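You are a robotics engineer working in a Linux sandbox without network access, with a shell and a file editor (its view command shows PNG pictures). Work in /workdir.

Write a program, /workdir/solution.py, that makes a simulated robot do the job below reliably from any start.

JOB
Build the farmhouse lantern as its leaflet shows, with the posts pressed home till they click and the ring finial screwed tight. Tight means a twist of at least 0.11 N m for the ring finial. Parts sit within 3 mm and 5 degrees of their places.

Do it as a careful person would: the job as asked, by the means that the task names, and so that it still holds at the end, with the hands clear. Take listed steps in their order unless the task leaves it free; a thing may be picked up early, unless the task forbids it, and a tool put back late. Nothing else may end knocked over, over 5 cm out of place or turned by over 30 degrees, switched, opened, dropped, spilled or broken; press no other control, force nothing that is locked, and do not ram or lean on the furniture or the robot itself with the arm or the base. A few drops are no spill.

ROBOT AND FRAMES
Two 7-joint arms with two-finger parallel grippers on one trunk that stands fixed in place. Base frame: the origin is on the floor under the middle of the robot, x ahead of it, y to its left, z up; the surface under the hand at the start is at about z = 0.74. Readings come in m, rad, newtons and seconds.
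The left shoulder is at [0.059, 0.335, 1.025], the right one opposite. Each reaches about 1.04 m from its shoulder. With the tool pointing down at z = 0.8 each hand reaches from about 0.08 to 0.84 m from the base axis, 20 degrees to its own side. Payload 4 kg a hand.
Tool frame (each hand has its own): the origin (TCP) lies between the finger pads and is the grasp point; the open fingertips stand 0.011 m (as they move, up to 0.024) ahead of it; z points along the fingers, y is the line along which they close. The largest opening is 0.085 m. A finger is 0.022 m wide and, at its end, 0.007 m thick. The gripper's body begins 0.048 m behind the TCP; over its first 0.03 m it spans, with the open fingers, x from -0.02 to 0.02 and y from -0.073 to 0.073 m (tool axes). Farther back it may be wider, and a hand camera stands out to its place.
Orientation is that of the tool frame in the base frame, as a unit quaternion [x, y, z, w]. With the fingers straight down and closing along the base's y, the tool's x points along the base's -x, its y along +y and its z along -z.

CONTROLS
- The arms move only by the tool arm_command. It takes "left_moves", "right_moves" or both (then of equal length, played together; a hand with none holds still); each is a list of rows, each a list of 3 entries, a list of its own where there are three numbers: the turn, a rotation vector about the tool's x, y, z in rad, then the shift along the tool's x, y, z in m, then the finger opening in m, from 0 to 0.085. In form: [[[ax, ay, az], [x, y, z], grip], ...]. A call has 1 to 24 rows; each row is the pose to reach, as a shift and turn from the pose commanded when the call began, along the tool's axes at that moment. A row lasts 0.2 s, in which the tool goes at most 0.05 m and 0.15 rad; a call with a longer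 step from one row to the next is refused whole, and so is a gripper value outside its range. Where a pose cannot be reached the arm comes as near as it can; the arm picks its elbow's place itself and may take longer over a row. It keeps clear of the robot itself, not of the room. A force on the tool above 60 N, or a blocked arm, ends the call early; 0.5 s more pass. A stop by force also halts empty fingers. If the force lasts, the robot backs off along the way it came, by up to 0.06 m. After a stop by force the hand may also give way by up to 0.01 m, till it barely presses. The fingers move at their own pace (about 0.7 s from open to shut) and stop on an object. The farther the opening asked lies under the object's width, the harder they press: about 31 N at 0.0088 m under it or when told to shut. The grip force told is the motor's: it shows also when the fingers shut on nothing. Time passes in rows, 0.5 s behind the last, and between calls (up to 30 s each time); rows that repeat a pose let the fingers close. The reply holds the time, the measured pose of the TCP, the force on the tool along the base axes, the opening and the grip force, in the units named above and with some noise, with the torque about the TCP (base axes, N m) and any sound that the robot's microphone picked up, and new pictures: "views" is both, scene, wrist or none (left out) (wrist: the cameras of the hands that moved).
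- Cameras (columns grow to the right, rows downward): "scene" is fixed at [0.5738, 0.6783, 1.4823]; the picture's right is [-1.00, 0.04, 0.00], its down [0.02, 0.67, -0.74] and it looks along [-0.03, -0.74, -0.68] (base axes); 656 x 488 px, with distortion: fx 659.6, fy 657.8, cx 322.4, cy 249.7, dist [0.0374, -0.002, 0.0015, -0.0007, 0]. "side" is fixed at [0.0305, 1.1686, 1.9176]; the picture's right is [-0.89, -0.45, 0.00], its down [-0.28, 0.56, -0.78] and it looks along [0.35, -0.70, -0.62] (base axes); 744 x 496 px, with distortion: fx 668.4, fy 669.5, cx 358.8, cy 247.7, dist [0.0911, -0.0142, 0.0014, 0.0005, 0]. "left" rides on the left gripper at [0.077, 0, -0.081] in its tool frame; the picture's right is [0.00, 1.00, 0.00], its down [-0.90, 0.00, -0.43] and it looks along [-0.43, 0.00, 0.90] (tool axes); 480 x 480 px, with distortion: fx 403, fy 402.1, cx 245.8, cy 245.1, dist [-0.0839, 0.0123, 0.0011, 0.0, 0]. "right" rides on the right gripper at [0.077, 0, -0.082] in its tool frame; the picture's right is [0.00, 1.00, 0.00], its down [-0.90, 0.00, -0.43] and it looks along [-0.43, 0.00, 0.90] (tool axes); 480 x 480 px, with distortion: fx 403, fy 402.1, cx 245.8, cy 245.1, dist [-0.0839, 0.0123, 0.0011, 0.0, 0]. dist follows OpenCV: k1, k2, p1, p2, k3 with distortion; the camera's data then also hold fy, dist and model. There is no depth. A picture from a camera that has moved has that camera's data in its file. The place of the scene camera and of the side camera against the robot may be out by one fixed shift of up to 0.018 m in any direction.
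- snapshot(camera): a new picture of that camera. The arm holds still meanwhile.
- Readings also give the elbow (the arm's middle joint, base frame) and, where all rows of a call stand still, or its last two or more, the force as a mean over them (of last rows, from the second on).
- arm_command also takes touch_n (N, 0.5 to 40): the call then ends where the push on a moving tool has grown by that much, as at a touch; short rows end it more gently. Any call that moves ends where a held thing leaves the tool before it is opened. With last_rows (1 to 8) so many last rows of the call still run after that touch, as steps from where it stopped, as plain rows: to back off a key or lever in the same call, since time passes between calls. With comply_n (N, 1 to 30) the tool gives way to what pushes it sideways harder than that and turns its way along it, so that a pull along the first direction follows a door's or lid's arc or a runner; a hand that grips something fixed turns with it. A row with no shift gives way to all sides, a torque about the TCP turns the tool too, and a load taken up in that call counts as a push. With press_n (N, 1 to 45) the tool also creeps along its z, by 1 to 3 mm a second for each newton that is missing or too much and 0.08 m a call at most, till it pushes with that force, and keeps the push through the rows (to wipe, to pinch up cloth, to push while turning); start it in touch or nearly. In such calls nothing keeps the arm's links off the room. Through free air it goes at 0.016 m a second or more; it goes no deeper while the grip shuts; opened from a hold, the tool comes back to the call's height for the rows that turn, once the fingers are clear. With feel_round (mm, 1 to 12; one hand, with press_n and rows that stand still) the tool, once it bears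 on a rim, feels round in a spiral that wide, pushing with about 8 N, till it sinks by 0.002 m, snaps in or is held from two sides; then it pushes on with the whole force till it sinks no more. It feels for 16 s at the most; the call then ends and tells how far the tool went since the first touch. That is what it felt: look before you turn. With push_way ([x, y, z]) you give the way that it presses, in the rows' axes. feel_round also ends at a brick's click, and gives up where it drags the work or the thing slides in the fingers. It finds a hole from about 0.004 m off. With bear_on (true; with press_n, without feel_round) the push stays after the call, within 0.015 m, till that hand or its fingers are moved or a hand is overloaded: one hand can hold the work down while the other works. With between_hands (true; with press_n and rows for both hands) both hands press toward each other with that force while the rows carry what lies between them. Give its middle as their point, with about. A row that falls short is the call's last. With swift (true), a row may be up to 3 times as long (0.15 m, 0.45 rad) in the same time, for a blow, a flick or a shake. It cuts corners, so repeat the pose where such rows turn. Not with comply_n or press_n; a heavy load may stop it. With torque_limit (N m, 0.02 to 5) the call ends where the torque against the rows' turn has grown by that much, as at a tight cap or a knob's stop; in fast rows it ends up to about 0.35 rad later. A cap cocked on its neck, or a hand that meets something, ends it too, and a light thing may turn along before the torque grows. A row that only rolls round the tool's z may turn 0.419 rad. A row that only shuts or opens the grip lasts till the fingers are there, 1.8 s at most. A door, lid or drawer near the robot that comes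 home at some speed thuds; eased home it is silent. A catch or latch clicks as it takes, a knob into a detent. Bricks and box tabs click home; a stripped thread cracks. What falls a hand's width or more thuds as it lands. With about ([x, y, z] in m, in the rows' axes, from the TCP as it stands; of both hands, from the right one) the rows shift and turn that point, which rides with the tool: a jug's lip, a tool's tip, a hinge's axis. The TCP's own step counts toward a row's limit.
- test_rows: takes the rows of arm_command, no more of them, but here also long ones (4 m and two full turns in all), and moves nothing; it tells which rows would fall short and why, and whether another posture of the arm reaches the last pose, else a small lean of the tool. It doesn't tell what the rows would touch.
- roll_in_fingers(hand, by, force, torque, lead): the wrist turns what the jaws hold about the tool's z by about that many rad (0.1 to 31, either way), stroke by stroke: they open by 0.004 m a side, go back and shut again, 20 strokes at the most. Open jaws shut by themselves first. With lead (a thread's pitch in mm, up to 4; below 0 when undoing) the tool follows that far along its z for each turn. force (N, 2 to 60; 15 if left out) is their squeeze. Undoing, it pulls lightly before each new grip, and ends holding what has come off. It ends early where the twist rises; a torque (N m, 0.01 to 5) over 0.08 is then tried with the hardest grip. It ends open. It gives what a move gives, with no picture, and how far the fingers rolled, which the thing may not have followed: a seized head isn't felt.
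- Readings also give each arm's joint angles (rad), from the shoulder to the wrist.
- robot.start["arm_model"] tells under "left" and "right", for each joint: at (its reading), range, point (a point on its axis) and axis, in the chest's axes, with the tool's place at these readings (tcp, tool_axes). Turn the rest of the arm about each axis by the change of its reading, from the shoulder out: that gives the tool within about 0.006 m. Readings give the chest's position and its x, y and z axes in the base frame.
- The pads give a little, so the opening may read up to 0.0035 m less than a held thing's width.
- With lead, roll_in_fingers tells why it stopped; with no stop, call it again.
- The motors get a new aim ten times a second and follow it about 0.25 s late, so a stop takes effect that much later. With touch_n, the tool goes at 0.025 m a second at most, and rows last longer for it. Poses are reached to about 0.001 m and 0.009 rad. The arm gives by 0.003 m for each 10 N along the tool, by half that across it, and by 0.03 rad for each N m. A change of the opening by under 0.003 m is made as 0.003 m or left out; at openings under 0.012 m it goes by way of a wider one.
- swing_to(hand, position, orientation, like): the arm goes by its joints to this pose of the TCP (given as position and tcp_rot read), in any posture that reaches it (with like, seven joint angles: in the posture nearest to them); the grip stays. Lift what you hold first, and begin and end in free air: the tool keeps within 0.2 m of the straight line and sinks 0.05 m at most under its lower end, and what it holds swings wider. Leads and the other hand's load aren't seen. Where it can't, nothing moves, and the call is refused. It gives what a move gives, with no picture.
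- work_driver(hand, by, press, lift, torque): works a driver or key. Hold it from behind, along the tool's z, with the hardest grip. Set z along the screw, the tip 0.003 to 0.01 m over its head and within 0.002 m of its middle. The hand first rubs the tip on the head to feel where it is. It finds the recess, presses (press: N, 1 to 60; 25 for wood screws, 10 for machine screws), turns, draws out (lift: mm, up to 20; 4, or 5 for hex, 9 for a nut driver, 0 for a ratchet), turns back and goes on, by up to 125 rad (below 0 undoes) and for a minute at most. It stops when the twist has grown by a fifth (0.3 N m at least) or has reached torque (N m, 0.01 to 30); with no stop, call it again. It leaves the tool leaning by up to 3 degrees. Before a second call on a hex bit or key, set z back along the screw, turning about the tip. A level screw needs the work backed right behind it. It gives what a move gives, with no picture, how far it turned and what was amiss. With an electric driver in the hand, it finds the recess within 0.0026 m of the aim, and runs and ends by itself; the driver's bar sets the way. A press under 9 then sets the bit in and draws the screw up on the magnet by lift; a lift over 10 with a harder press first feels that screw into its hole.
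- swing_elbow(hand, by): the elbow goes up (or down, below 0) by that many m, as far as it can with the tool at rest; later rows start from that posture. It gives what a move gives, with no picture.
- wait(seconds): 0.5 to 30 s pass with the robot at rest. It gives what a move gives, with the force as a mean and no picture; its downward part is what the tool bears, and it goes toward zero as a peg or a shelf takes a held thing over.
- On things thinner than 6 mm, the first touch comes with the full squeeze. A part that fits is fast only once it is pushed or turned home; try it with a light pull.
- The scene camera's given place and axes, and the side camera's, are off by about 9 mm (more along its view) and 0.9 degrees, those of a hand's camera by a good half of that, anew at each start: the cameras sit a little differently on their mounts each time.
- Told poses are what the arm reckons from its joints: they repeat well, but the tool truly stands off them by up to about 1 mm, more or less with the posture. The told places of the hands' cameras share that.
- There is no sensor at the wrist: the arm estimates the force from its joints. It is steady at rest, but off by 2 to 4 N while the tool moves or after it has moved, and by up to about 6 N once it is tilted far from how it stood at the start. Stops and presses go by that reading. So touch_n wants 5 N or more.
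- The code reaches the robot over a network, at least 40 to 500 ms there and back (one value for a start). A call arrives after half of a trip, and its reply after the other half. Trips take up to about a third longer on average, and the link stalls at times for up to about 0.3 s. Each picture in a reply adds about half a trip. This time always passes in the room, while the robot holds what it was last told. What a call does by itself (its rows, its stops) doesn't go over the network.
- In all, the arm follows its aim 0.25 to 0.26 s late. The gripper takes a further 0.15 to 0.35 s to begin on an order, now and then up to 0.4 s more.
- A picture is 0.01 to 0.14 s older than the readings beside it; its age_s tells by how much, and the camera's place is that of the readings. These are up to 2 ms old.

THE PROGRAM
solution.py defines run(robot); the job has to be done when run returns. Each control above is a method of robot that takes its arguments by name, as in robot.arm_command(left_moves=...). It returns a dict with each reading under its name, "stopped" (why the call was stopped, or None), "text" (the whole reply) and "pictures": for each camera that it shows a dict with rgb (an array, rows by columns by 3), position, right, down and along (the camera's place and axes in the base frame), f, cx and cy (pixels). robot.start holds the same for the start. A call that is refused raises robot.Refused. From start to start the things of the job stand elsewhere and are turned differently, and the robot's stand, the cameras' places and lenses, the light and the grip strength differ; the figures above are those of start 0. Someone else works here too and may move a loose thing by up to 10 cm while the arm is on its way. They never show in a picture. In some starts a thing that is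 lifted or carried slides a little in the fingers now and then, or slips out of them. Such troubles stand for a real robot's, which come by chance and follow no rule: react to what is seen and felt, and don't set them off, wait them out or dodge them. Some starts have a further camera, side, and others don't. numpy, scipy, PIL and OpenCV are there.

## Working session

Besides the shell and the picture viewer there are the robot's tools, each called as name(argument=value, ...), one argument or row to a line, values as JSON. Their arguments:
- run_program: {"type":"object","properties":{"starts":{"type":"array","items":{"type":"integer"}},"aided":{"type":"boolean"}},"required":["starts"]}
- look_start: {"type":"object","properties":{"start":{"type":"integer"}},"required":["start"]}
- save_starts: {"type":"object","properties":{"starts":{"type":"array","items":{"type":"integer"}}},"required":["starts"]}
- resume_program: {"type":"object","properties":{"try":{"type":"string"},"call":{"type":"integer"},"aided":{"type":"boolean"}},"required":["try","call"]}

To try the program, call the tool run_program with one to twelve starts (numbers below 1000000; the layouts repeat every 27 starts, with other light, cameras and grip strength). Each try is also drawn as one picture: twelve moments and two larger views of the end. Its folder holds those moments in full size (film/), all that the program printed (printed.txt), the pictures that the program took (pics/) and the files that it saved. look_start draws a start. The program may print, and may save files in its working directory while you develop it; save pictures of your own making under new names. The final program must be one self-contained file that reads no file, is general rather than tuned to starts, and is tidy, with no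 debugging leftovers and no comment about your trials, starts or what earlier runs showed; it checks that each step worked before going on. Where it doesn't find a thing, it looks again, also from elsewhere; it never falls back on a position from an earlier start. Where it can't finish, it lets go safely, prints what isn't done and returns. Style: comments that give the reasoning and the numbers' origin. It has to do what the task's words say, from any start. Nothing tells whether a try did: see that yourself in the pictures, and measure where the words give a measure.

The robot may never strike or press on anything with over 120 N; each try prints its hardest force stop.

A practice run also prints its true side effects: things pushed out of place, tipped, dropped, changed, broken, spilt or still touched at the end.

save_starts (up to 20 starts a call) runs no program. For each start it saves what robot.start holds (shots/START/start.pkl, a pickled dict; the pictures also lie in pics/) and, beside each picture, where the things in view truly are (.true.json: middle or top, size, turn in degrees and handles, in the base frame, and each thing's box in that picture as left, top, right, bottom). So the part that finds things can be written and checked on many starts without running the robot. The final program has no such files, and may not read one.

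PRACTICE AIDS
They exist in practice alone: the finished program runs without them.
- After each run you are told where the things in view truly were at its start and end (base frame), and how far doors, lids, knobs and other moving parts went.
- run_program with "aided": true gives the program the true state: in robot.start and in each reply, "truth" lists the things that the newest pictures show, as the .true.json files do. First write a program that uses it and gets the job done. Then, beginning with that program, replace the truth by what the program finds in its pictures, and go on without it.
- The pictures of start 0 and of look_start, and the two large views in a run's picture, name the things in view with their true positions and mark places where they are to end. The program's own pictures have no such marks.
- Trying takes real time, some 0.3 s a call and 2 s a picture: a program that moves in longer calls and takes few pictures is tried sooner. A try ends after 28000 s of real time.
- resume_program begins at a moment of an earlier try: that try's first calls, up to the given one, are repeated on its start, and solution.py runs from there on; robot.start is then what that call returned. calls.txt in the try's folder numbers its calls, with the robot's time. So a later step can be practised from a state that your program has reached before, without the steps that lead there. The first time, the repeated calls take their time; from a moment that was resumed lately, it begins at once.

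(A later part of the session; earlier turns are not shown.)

View /workdir/tmp/v.png

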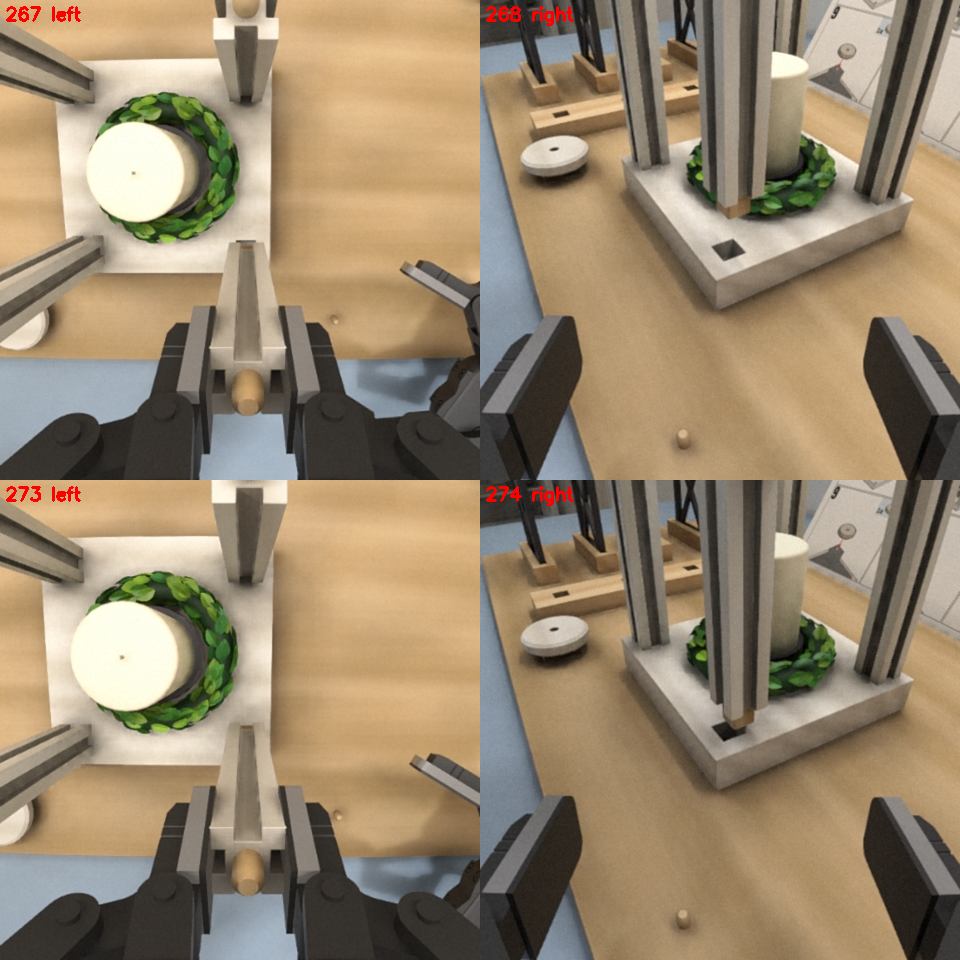

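```bash
cd /workdir; dev/lg 021_start133 345 386 | tail -22; echo; dev/lg 021_start111 112 172;  dev/lg 021_start111 312 330 | head -14
```

```text
[346 654s] sink False feet [ -0.48   0.23 129.46] turn [0.01 0.06 0.08]
[350 659s] arm_command left stopped in row 2 (left hand)F [0.1, 0.0, 1.0]
[350 659s] sink False feet [  0.07  -0.75 129.16] turn [-0.1  -0.13 -0.09]
[353 660s] measure panel agree 0.87 lantern 0.90 own [ 0.22 -0.57  0.29 -0.17 -0.09  0.36] base [-0.   -0.01  0.01  0.14 -0.07 -0.3 ] 0.3s
[353 660s] align feet [ -0.97   1.52 133.77] turn [-0.78  0.21 -0.25] vs truth [ 1.3  0.9 -0.6] tilt 0.8/1
[356 664s] arm_command left stopped in row 2 (left hand)F [1.2, -0.1, -0.5]
[356 664s] sink False feet [  0.68   0.16 128.83] turn [ 0.17 -0.08 -0.08]
[360 670s] arm_command left stopped in row 3 (left hand)F [2.2, 0.8, -0.4]
[360 670s] sink False feet [  1.63   0.26 128.26] turn [ 0.28 -0.08 -0.08]
[363 670s] measure panel agree 0.87 lantern 0.89 own [ 0.09 -0.61  0.05  0.7   0.   -0.24] base [ 0.01  0.   -0.02 -0.4   0.18  0.13] 0.3s
[363 670s] align feet [ -1.46  -0.98 133.91] turn [-0.33  0.02 -0.07] vs truth [ 0.9  1.  -0.5] tilt 0.4/1
[366 675s] arm_command left stopped in row 3 (left hand)F [2.6, 1.0, -0.8]
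[366 675s] sink False feet [  1.76  -0.31 128.9 ] turn [ 0.25 -0.23 -0.01]
[370 680s] arm_command left stopped in row 2 (left hand)F [-0.1, -0.4, -0.1]
[370 680s] sink False feet [  0.41  -1.41 130.41] turn [ 0.15 -0.31 -0.15]
[373 681s] measure panel agree 0.86 lantern 0.90 own [-0.16 -0.24 -0.04  0.49 -0.03 -0.73] base [ 0.02 -0.02 -0.73 -0.26 -0.9   0.54] 0.3s
[373 681s] align feet [  0.26   3.14 133.05] turn [-0.6   0.33  0.98] vs truth [ 1.   1.1 -0.7] tilt 0.7/1
[378 693s] sink True feet [ 0.41 -0.32  0.11] turn [ 0.36 -0.01  0.07]
[382 699s] measure panel agree 0.59 lantern 0.92 own [-0.14  0.32  1.1  -1.01 -0.37 -0.57] base [-0.04 -0.01 -0.09 -0.09 -0.24 -0.68] 0.3s
[382 699s] gauge_free panel True error [-0.14  0.32  1.1  -1.01 -0.37 -0.57] vs truth [ 0.6  0.5 -1.4] tilt 0.4/0
[382 699s] done: panel 2
[385 704s] panel 3: the panel can't be put on a bare spot

[112 230s] refine ring finial edges 0.88 colour [0.83 1.  ] moved [-0.02  0.04 -0.   -0.12 -0.24  0.05] vs truth [ 0.4 -1.6  0. ] tilt 98.8/99
[114 232s] refine ring finial edges 0.80 colour [0.72 0.94] moved [-0.    0.28  0.04 -0.45 -0.01 -0.27] vs truth [ 0.  -1.4  0.1] tilt 98.8/99
[116 237s] take width 42.8 in hand [0.   0.21 0.   0.42 0.   0.27]
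[124 258s] refine ring finial edges 0.85 colour [0.78 1.  ] moved [-0.02  1.73  0.25 -0.14 -0.37 -0.32] vs truth [1.8 0.9 0.5] tilt 98.8/99
[124 258s] move_aside ring finial to [ 0.71 -0.21  0.76] vs truth [1.8 0.9 0.5] tilt 98.8/99
[129 276s] approach right take lean 31 cam 148 at [ 0.68 -0.19  0.78] | leave lean 68 cam -60 at [ 0.6  -0.24  0.78]
[130 276s] refine ring finial edges 0.87 colour [0.78 1.  ] moved [ 0.   -0.14 -0.02  0.43  0.2   0.03] vs truth [2.  1.2 0.3] tilt 98.8/99
[132 278s] refine ring finial edges 0.88 colour [0.76 1.  ] moved [-0.08  0.01 -3.4  -0.4   0.1  -0.53] vs truth [2.3 0.6 0.2] tilt 98.9/99
[134 281s] refine ring finial edges 0.83 colour [0.77 0.96] moved [-0.49 -0.02 -0.22 -0.05 -0.28 -0.49] vs truth [2.7 0.3 0.3] tilt 99.4/99
[136 285s] arm_command right stopped in row 4 (right hand): the held thing left  F [0.1, 0.4, -0.9]
[136 285s] standing the finial up: stopped in row 4 (right hand): the held thing left the tool; the commanded pose is now the measured one
[143 313s] follow_lantern True vs truth [ 0.6 -0.1  0.4] tilt 0.0/0 0.1s
[145 318s] seek ring finial 1 0.8s vs truth [ 1.7 -1.3 -0.1] tilt 98.8/99
[149 330s] approach right take lean 31 cam 152 at [ 0.68 -0.19  0.78] | leave lean 68 cam -30 at [ 0.61 -0.26  0.78]
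[150 330s] refine ring finial edges 0.91 colour [0.78 1.  ] moved [-0.    0.26  0.01  1.41 -0.39  0.66] vs truth [1.8 0.3 0.2] tilt 98.8/99
[152 333s] refine ring finial edges 0.89 colour [0.78 1.  ] moved [-0.02  0.05  0.01  0.13 -0.39  0.36] vs truth [1.5 0.7 0.5] tilt 98.8/99
[154 335s] refine ring finial edges 0.83 colour [0.76 0.97] moved [-0.62 -0.04 -2.18 -0.17 -0.06 -0.77] vs truth [2.1 0.1 0.4] tilt 99.5/99
[156 340s] standing the finial up: the fingers didn't shut on the ring finial
[164 369s] follow_lantern True vs truth [ 0.5 -0.2  0.4] tilt 0.0/0 0.1s
[166 375s] seek ring finial 1 1.1s vs truth [ 1.3 -1.2 -0.1] tilt 98.8/99
[170 388s] approach right take lean 31 cam 158 at [ 0.67 -0.21  0.78] | leave lean 68 cam -60 at [ 0.6  -0.26  0.78]
[171 388s] refine ring finial edges 0.91 colour [0.79 1.  ] moved [-0.   -0.09 -0.03  1.49 -0.35  0.32] vs truth [1.5 0.3 0.2] tilt 98.8/99
[314 629s] measure post agree 0.94 lantern 0.88 own [-0.05 -0.05  0.02  0.17 -0.02 -0.22] base [ 0.02 -0.01 -0.05  0.13  0.   -0.45] 0.3s
[314 629s] align feet [ 0.51 -0.55 15.3 ] turn [0.11 0.09 0.04] vs truth [ 0.4 -0.9 -0.6] tilt 0.2/0
[317 634s] arm_command left stopped in row 1 (left hand)['heard: snap'] F [-0.2, -1.9, -4.6]
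[317 634s] sink False feet [-0.55 -0.45  7.6 ] turn [ 0.34 -0.26  0.04]
[322 640s] arm_command left stopped in row 3 (left hand)F [-0.9, -1.1, -1.8]
[322 640s] sink False feet [0.77 0.42 5.81] turn [-0.46  0.43  0.04]
[325 641s] measure post agree 0.57 lantern 0.63 own [-0.4   0.3   0.04  0.85 -0.06  0.88] base [ 0.25  0.33 -0.54 -0.83 -1.89  6.09] 0.2s
[325 641s] align feet [1.65 0.08 6.77] turn [1.34 0.03 0.2 ] vs truth [ 3.7 -0.3 -1. ] tilt 1.2/4
[329 647s] arm_command left stopped in row 5 (left hand)F [-0.5, 1.3, -2.0]
[329 647s] sink True feet [ 0.12 -0.57  1.35] turn [-0.04  0.14 -0.15]
```

```bash
cd /workdir; dev/lg 021_start126 100 141; dev/lg 021_start126 622 632; dev/lg 021_start126 688 727
```

```text
[101 206s] measure candle agree 0.86 lantern 0.90 own [ 0.04  0.92  0.34  0.46 -0.96 -0.25] base [-0.01  0.01 -0.01 -0.07 -0.04  0.01] 0.1s
[101 206s] gauge_free candle True error [ 0.03  0.92 -0.    0.45 -0.96 -0.21] vs truth [0.7 0.  0.3] tilt 0.9/0
[101 206s] done: candle
[104 214s] standing the finial up: the ring finial can't be put on a bare spot
[111 237s] follow_lantern True vs truth [-1.2  0.   1.2] tilt 0.0/0 0.1s
[115 250s] swing_to right posture off [-0.01 -0.   -0.    0.   -0.26 -0.    0.26] pose [ 0.04 -0.02  0.25 -0.34 -0.19 -0.13]
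[116 256s] approach right take lean 47 cam 93 at [0.47 0.11 0.77] | leave lean 52 cam -90 at [ 0.75 -0.11  0.79]
[117 256s] refine ring finial edges 0.89 colour [0.81 1.  ] moved [ 0.03 -0.3  -0.06 -0.53  0.77  0.42] vs truth [-0.   0.4 -0.3] tilt 98.8/99
[119 259s] refine ring finial edges 0.86 colour [0.82 1.  ] moved [-0.01 -0.08 -0.01  0.6   0.03 -0.47] vs truth [-0.6  0.9 -0.3] tilt 98.8/99
[120 262s] arm_command right stopped in row 9 (right hand)F [0.2, -2.0, -0.4]
[120 262s] standing the finial up: the fingers met something on the way to the ring finial
[130 297s] follow_lantern True vs truth [-1.4 -0.1  1.2] tilt 0.0/0 0.1s
[132 301s] seek ring finial 1 1.2s vs truth [-0.6  0.1  0.3] tilt 98.8/99
[137 320s] approach right take lean 47 cam 94 at [0.47 0.11 0.77] | leave lean 52 cam -90 at [ 0.75 -0.07  0.79]
[138 320s] refine ring finial edges 0.90 colour [0.8 1. ] moved [ 0.02  0.12  0.02  0.44  0.69 -0.24] vs truth [-1.1  0.4 -0.3] tilt 98.8/99
[140 323s] refine ring finial edges 0.88 colour [0.82 1.  ] moved [-0.01  0.14  0.02 -1.01  0.07 -0.14] vs truth [-0.2  0.6 -0.4] tilt 98.8/99
[141 326s] arm_command right stopped in row 9 (right hand)F [-1.0, -3.3, 0.3]
[141 326s] standing the finial up: the fingers met something on the way to the ring finial
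[141 326s] The finial stays where it is for now.
[622 1309s] measure disc agree 0.78 lantern 0.92 own [ 0.13  0.19 -0.12 -0.09  0.65  0.39] base [-0.02  0.02  0.03  0.33  0.11  0.73] 0.4s
[622 1309s] gauge_free disc True error [ 0.18  0.15 -0.   -0.14  0.6   0.65] vs truth [0.  0.6 1.8] tilt 0.2/0
[622 1309s] done: disc
[625 1320s] approach left take lean 24 cam -87 at [0.47 0.12 0.78] | leave lean 37 cam -90 at [ 0.42 -0.19  0.94]
[626 1320s] refine ring finial edges 0.93 colour [0.75 1.  ] moved [ 0.03 -0.23 -0.03 -1.96  0.16  0.84] vs truth [ 1.7 -0.4  0. ] tilt 98.8/99
[629 1327s] refine ring finial edges 0.87 colour [0.78 1.  ] moved [-0.03  0.18  0.04 -0.02 -0.49 -0.16] vs truth [ 1.7 -0.3  0.5] tilt 98.8/99
[630 1330s] arm_command left stopped in row 9 (left hand)F [0.0, -0.1, 1.7]
[630 1330s] ring finial: the fingers met something on the way to the ring finial
[688 1527s] refine ring finial edges 0.87 colour [0.79 1.  ] moved [-0.02  0.28  0.05 -0.1  -0.26  0.2 ] vs truth [ 1.5 -0.2  0.4] tilt 98.8/99
[690 1530s] refine ring finial edges 0.79 colour [0.74 0.98] moved [-0.02  0.15  0.01  0.3  -0.33  0.41] vs truth [ 1.2 -0.6  0.6] tilt 98.8/99
[693 1535s] ring finial: the fingers didn't shut on the ring finial
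[701 1564s] follow_lantern True vs truth [-0.4 -0.3  0.8] tilt 0.0/0 0.5s
[701 1564s] measure ring finial agree 0.07 lantern 0.80 own [ 1.18  0.   -0.56 -0.07 -3.08  1.58] base [-0.03 -0.04 -0.12  0.07  0.38 -0.19] 0.5s
[701 1564s] gauge_free ring finial False error [0. 0. 0. 0. 0. 0.] vs truth [ 162.4 -192.2  259.9] tilt 0.0/92
[704 1570s] seek ring finial 1 1.3s vs truth [-0.7  0.3  1.4] tilt 96.4/92
[708 1583s] approach left take lean 13 cam -94 at [0.44 0.12 0.77] | leave lean 9 cam 1 at [0.76 0.04 0.78]
[709 1583s] refine ring finial edges 0.89 colour [0.75 1.  ] moved [ 1.52 -1.77 -0.55 -0.08  2.48  1.57] vs truth [ 1.2 -0.2 -0.1] tilt 94.4/92
[711 1586s] refine ring finial edges 0.88 colour [0.74 1.  ] moved [ 1.13 -0.34  0.87 -0.    0.66  0.06] vs truth [ 1.4 -0.1 -0.2] tilt 93.2/92
[713 1589s] refine ring finial edges 0.87 colour [0.77 1.  ] moved [ 0.13 -0.02  0.41  0.38 -0.53 -0.09] vs truth [ 0.9 -0.3  0.2] tilt 93.1/92
[715 1593s] take width 40.3 in hand [ 0.   -0.18  0.    0.12  0.    0.18]
[724 1624s] refine ring finial edges 0.92 colour [0.73 1.  ] moved [-0.    5.02  0.78 -4.56  0.58 -0.46] vs truth [-1.7 -0.4  0. ] tilt 98.8/99
[724 1624s] move_aside ring finial to [0.72 0.02 0.76] vs truth [-1.7 -0.4  0. ] tilt 98.8/99
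[727 1629s] ring finial: the ring finial can't be put on a bare spot
```

```bash
cd /workdir; for r in 003_start0 004_start0 005_start0; do echo == $r; wc -l runs/$r/solution.py runs/$r/printed.txt; done; tail -42 runs/005_start0/solution.py | cut -c1-200; cut -c1-170 runs/005_start0/printed.txt | head -50
```

```text
== 003_start0
  51 runs/003_start0/solution.py
  57 runs/003_start0/printed.txt
 108 total
== 004_start0
  48 runs/004_start0/solution.py
  28 runs/004_start0/printed.txt
  76 total
== 005_start0
  64 runs/005_start0/solution.py
  66 runs/005_start0/printed.txt
 130 total
            s.last=s.r.arm_command(**{s.h+'_moves':rows},**kw)
            if s.last['stopped']:
                print('STOP',s.last['stopped']);s.sync();return s.last
            s.p=s.p+s.R@(d*m/n);s.R=s.R@Rot.from_rotvec(w*m/n).as_matrix()
            if m==n:
                if np.linalg.norm(s.meas()[0]-s.p)>0.006:
                    print('SHORT',s.last['text'][-400:]);s.sync()
                return s.last
    def look(s,target,dist,R,name=None):
        cam=np.array(target)-R@CAMA*dist
        s.go(cam-R@CAMP,R,hold=1)
        return s.snap(name)
    def snap(s,name=None):
        r=s.r.snapshot(camera=s.h)
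        SHOTS.append((name,s.h,dict(s.last),dict(r)))
        p,R=s.meas()
        print(name,'err',np.round((p-s.p)*1000,1),np.round(np.degrees(Rot.from_matrix(s.R.T@R).as_rotvec()),2),s.last[s.h+'_joint angles'],'t',s.last['t'])
        return r
SHOTS=[]
def dump(): pickle.dump(SHOTS,open('shots.pkl','wb'))
def run(robot):
    L=Arm(robot,'left');Rr=Arm(robot,'right')
    L.go([0.45,0.4,1.1])
    Rr.go([0.6,-0.1,1.05],ry(-35)@DOWN)
    for i,(y,z,x) in enumerate([(0.03,0.94,0.985),(-0.15,0.94,0.985),(-0.15,0.86,0.93),(0.03,0.86,0.93)]):
        r=Rr.look([x,y,z],0.19,ry(-28)@DOWN,'leaf%d'%i)
    Rr.go([0.7,-0.1,1.05],DOWN)
    Rr.look([0.89,-0.17,0.80],0.19,ry(-10)@DOWN,'leafb')
    Rr.look([0.89,0.0,0.80],0.19,ry(-10)@DOWN,'leafb')
    Rr.go([0.7,-0.1,1.05],DOWN)
    for n,t,d in [('base',[0.66,-0.065,0.773],0.2),('finial',[0.659,-0.176,0.756],0.15),('wreath',[0.68,-0.255,0.757],0.16),('holder',[0.534,-0.257,0.762],0.16),('roof',[0.561,-0.389,0.80],0.2),('fram
        Rr.look(t,d,DOWN,n)
    Rr.go([0.55,-0.35,1.05],DOWN)
    L.go([0.5,0.2,1.05],rz(45)@DOWN)
    L.look([0.575,0.125,0.89],0.15,rz(45)@DOWN,'post')
    L.look([0.64,0.125,0.89],0.15,rz(90)@DOWN,'post')
    L.look([0.64,0.255,0.87],0.17,rz(90)@DOWN,'panel')
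    L.look([0.575,0.255,0.82],0.2,ry(-30)@DOWN,'panel')
    L.go([0.45,0.1,1.0],ry(-30)@DOWN)
    L.look([0.575,0.125,0.83],0.2,ry(-35)@DOWN,'post')
    L.look([0.555,0.053,0.762],0.16,ry(-25)@DOWN,'disc')
    dump()
SHORT 71, 1.192, -0.489, 0.031, 0.724, 1.442, 2.684]
right_elbow: [0.4101, -0.1582, 1.183]
right hand out of reach, approached as far as the arm can: row 7 (row 7: joint 4 at its end (1 is at the shoulder); short by 0.042 m and 0.017 rad)
right joints allow a turn about the tool's z of: [5.585, -0.349]
chest position: [0.0001, -0.0, 1.0248]
chest axes: [[1.0, 0.0, 0.0], [0.0, 1.0, 0.0], [0.0, 0.0, 1.0]]
leaf0 err [0. 0. 0.] [0. 0. 0.] [0.471, 1.192, -0.489, 0.031, 0.724, 1.442, 2.684] t 6.6
SHORT 0.459, 1.199, -0.492, 0.019, 0.719, 1.442, 2.702]
right_elbow: [0.413, -0.1618, 1.18]
right hand out of reach, approached as far as the arm can: row 1 (row 1: joint 4 at its end (1 is at the shoulder); short by 0.033 m and 0.017 rad)
right joints allow a turn about the tool's z of: [5.76, -0.349]
chest position: [0.0001, -0.0, 1.0248]
chest axes: [[1.0, 0.0, 0.0], [0.0, 1.0, 0.0], [0.0, 0.0, 1.0]]
leaf1 err [0. 0. 0.] [0. 0. 0.] [0.459, 1.199, -0.492, 0.019, 0.719, 1.442, 2.702] t 7.7
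leaf2 err [ 0.1 -0.3  1.2] [ 0.11  0.12 -0.03] [0.194, 1.211, -0.541, 0.295, 0.675, 1.216, 2.775] t 10.4
SHORT [0.305, 1.302, -0.518, 0.065, 0.672, 1.314, 2.798]
right_elbow: [0.4482, -0.2141, 1.14]
right hand out of reach, approached as far as the arm can: row 2 (row 2: joint 4 at its end (1 is at the shoulder); short by 0.046 m and 0.0 rad)
right joints allow a turn about the tool's z of: [5.76, -0.175]
chest position: [0.0001, -0.0, 1.0248]
chest axes: [[1.0, 0.0, 0.0], [0.0, 1.0, 0.0], [0.0, 0.0, 1.0]]
leaf3 err [0. 0. 0.] [0. 0. 0.] [0.305, 1.302, -0.518, 0.065, 0.672, 1.314, 2.798] t 12.7
SHORT 0.318, 1.22, -0.431, 0.054, 0.525, 1.559, 2.813]
right_elbow: [0.436, -0.2131, 1.1719]
right hand out of reach, approached as far as the arm can: row 2 (row 2: joint 4 at its end (1 is at the shoulder); short by 0.01 m and 0.035 rad)
right joints allow a turn about the tool's z of: [5.76, -0.175]
chest position: [0.0001, -0.0, 1.0248]
chest axes: [[1.0, 0.0, 0.0], [0.0, 1.0, 0.0], [0.0, 0.0, 1.0]]
SHORT 0.309, 1.234, -0.403, 0.04, 0.492, 1.562, 2.829]
right_elbow: [0.439, -0.2149, 1.166]
right hand out of reach, approached as far as the arm can: row 1 (row 1: joint 4 at its end (1 is at the shoulder); short by 0.031 m and 0.052 rad)
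right joints allow a turn about the tool's z of: [5.76, -0.175]
chest position: [0.0001, -0.0, 1.0248]
chest axes: [[1.0, 0.0, 0.0], [0.0, 1.0, 0.0], [0.0, 0.0, 1.0]]
leafb err [0. 0. 0.] [0. 0. 0.] [0.309, 1.234, -0.403, 0.04, 0.492, 1.562, 2.829] t 15.7
SHORT 0.316, 1.248, -0.403, 0.019, 0.492, 1.567, 2.829]
right_elbow: [0.44, -0.212, 1.1609]
right hand out of reach, approached as far as the arm can: row 1 (row 1: joint 4 at its end (1 is at the shoulder); short by 0.032 m and 0.035 rad)
right joints allow a turn about the tool's z of: [5.76, -0.175]
chest position: [0.0001, -0.0, 1.0248]
chest axes: [[1.0, 0.0, 0.0], [0.0, 1.0, 0.0], [0.0, 0.0, 1.0]]
leafb err [0. 0. 0.] [0. 0. 0.] [0.316, 1.248, -0.403, 0.019, 0.492, 1.567, 2.829] t 16.9
SHORT 0.321, 1.197, -0.342, 0.044, 0.414, 1.662, 2.826]
right_elbow: [0.4329, -0.212, 1.18]
right hand out of reach, approached as far as the arm can: row 2 (row 2: joint 4 at its end (1 is at the shoulder); short by 0.036 m and 0.087 rad)
right joints allow a turn about the tool's z of: [5.76, -0.175]
chest position: [0.0001, -0.0, 1.0248]
chest axes: [[1.0, 0.0, 0.0], [0.0, 1.0, 0.0], [0.0, 0.0, 1.0]]
base err [-0.9  0.8  1.3] [-0.34  0.23  0.23] [0.274, 0.995, -0.403, 0.873, 0.339, 1.326, 2.552] t 20.7
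finial err [-1.1  0.6  0.1] [-0.46  0.23  0.23] [0.073, 1.019, -0.405, 1.045, 0.37, 1.145, 2.684] t 22.2
```

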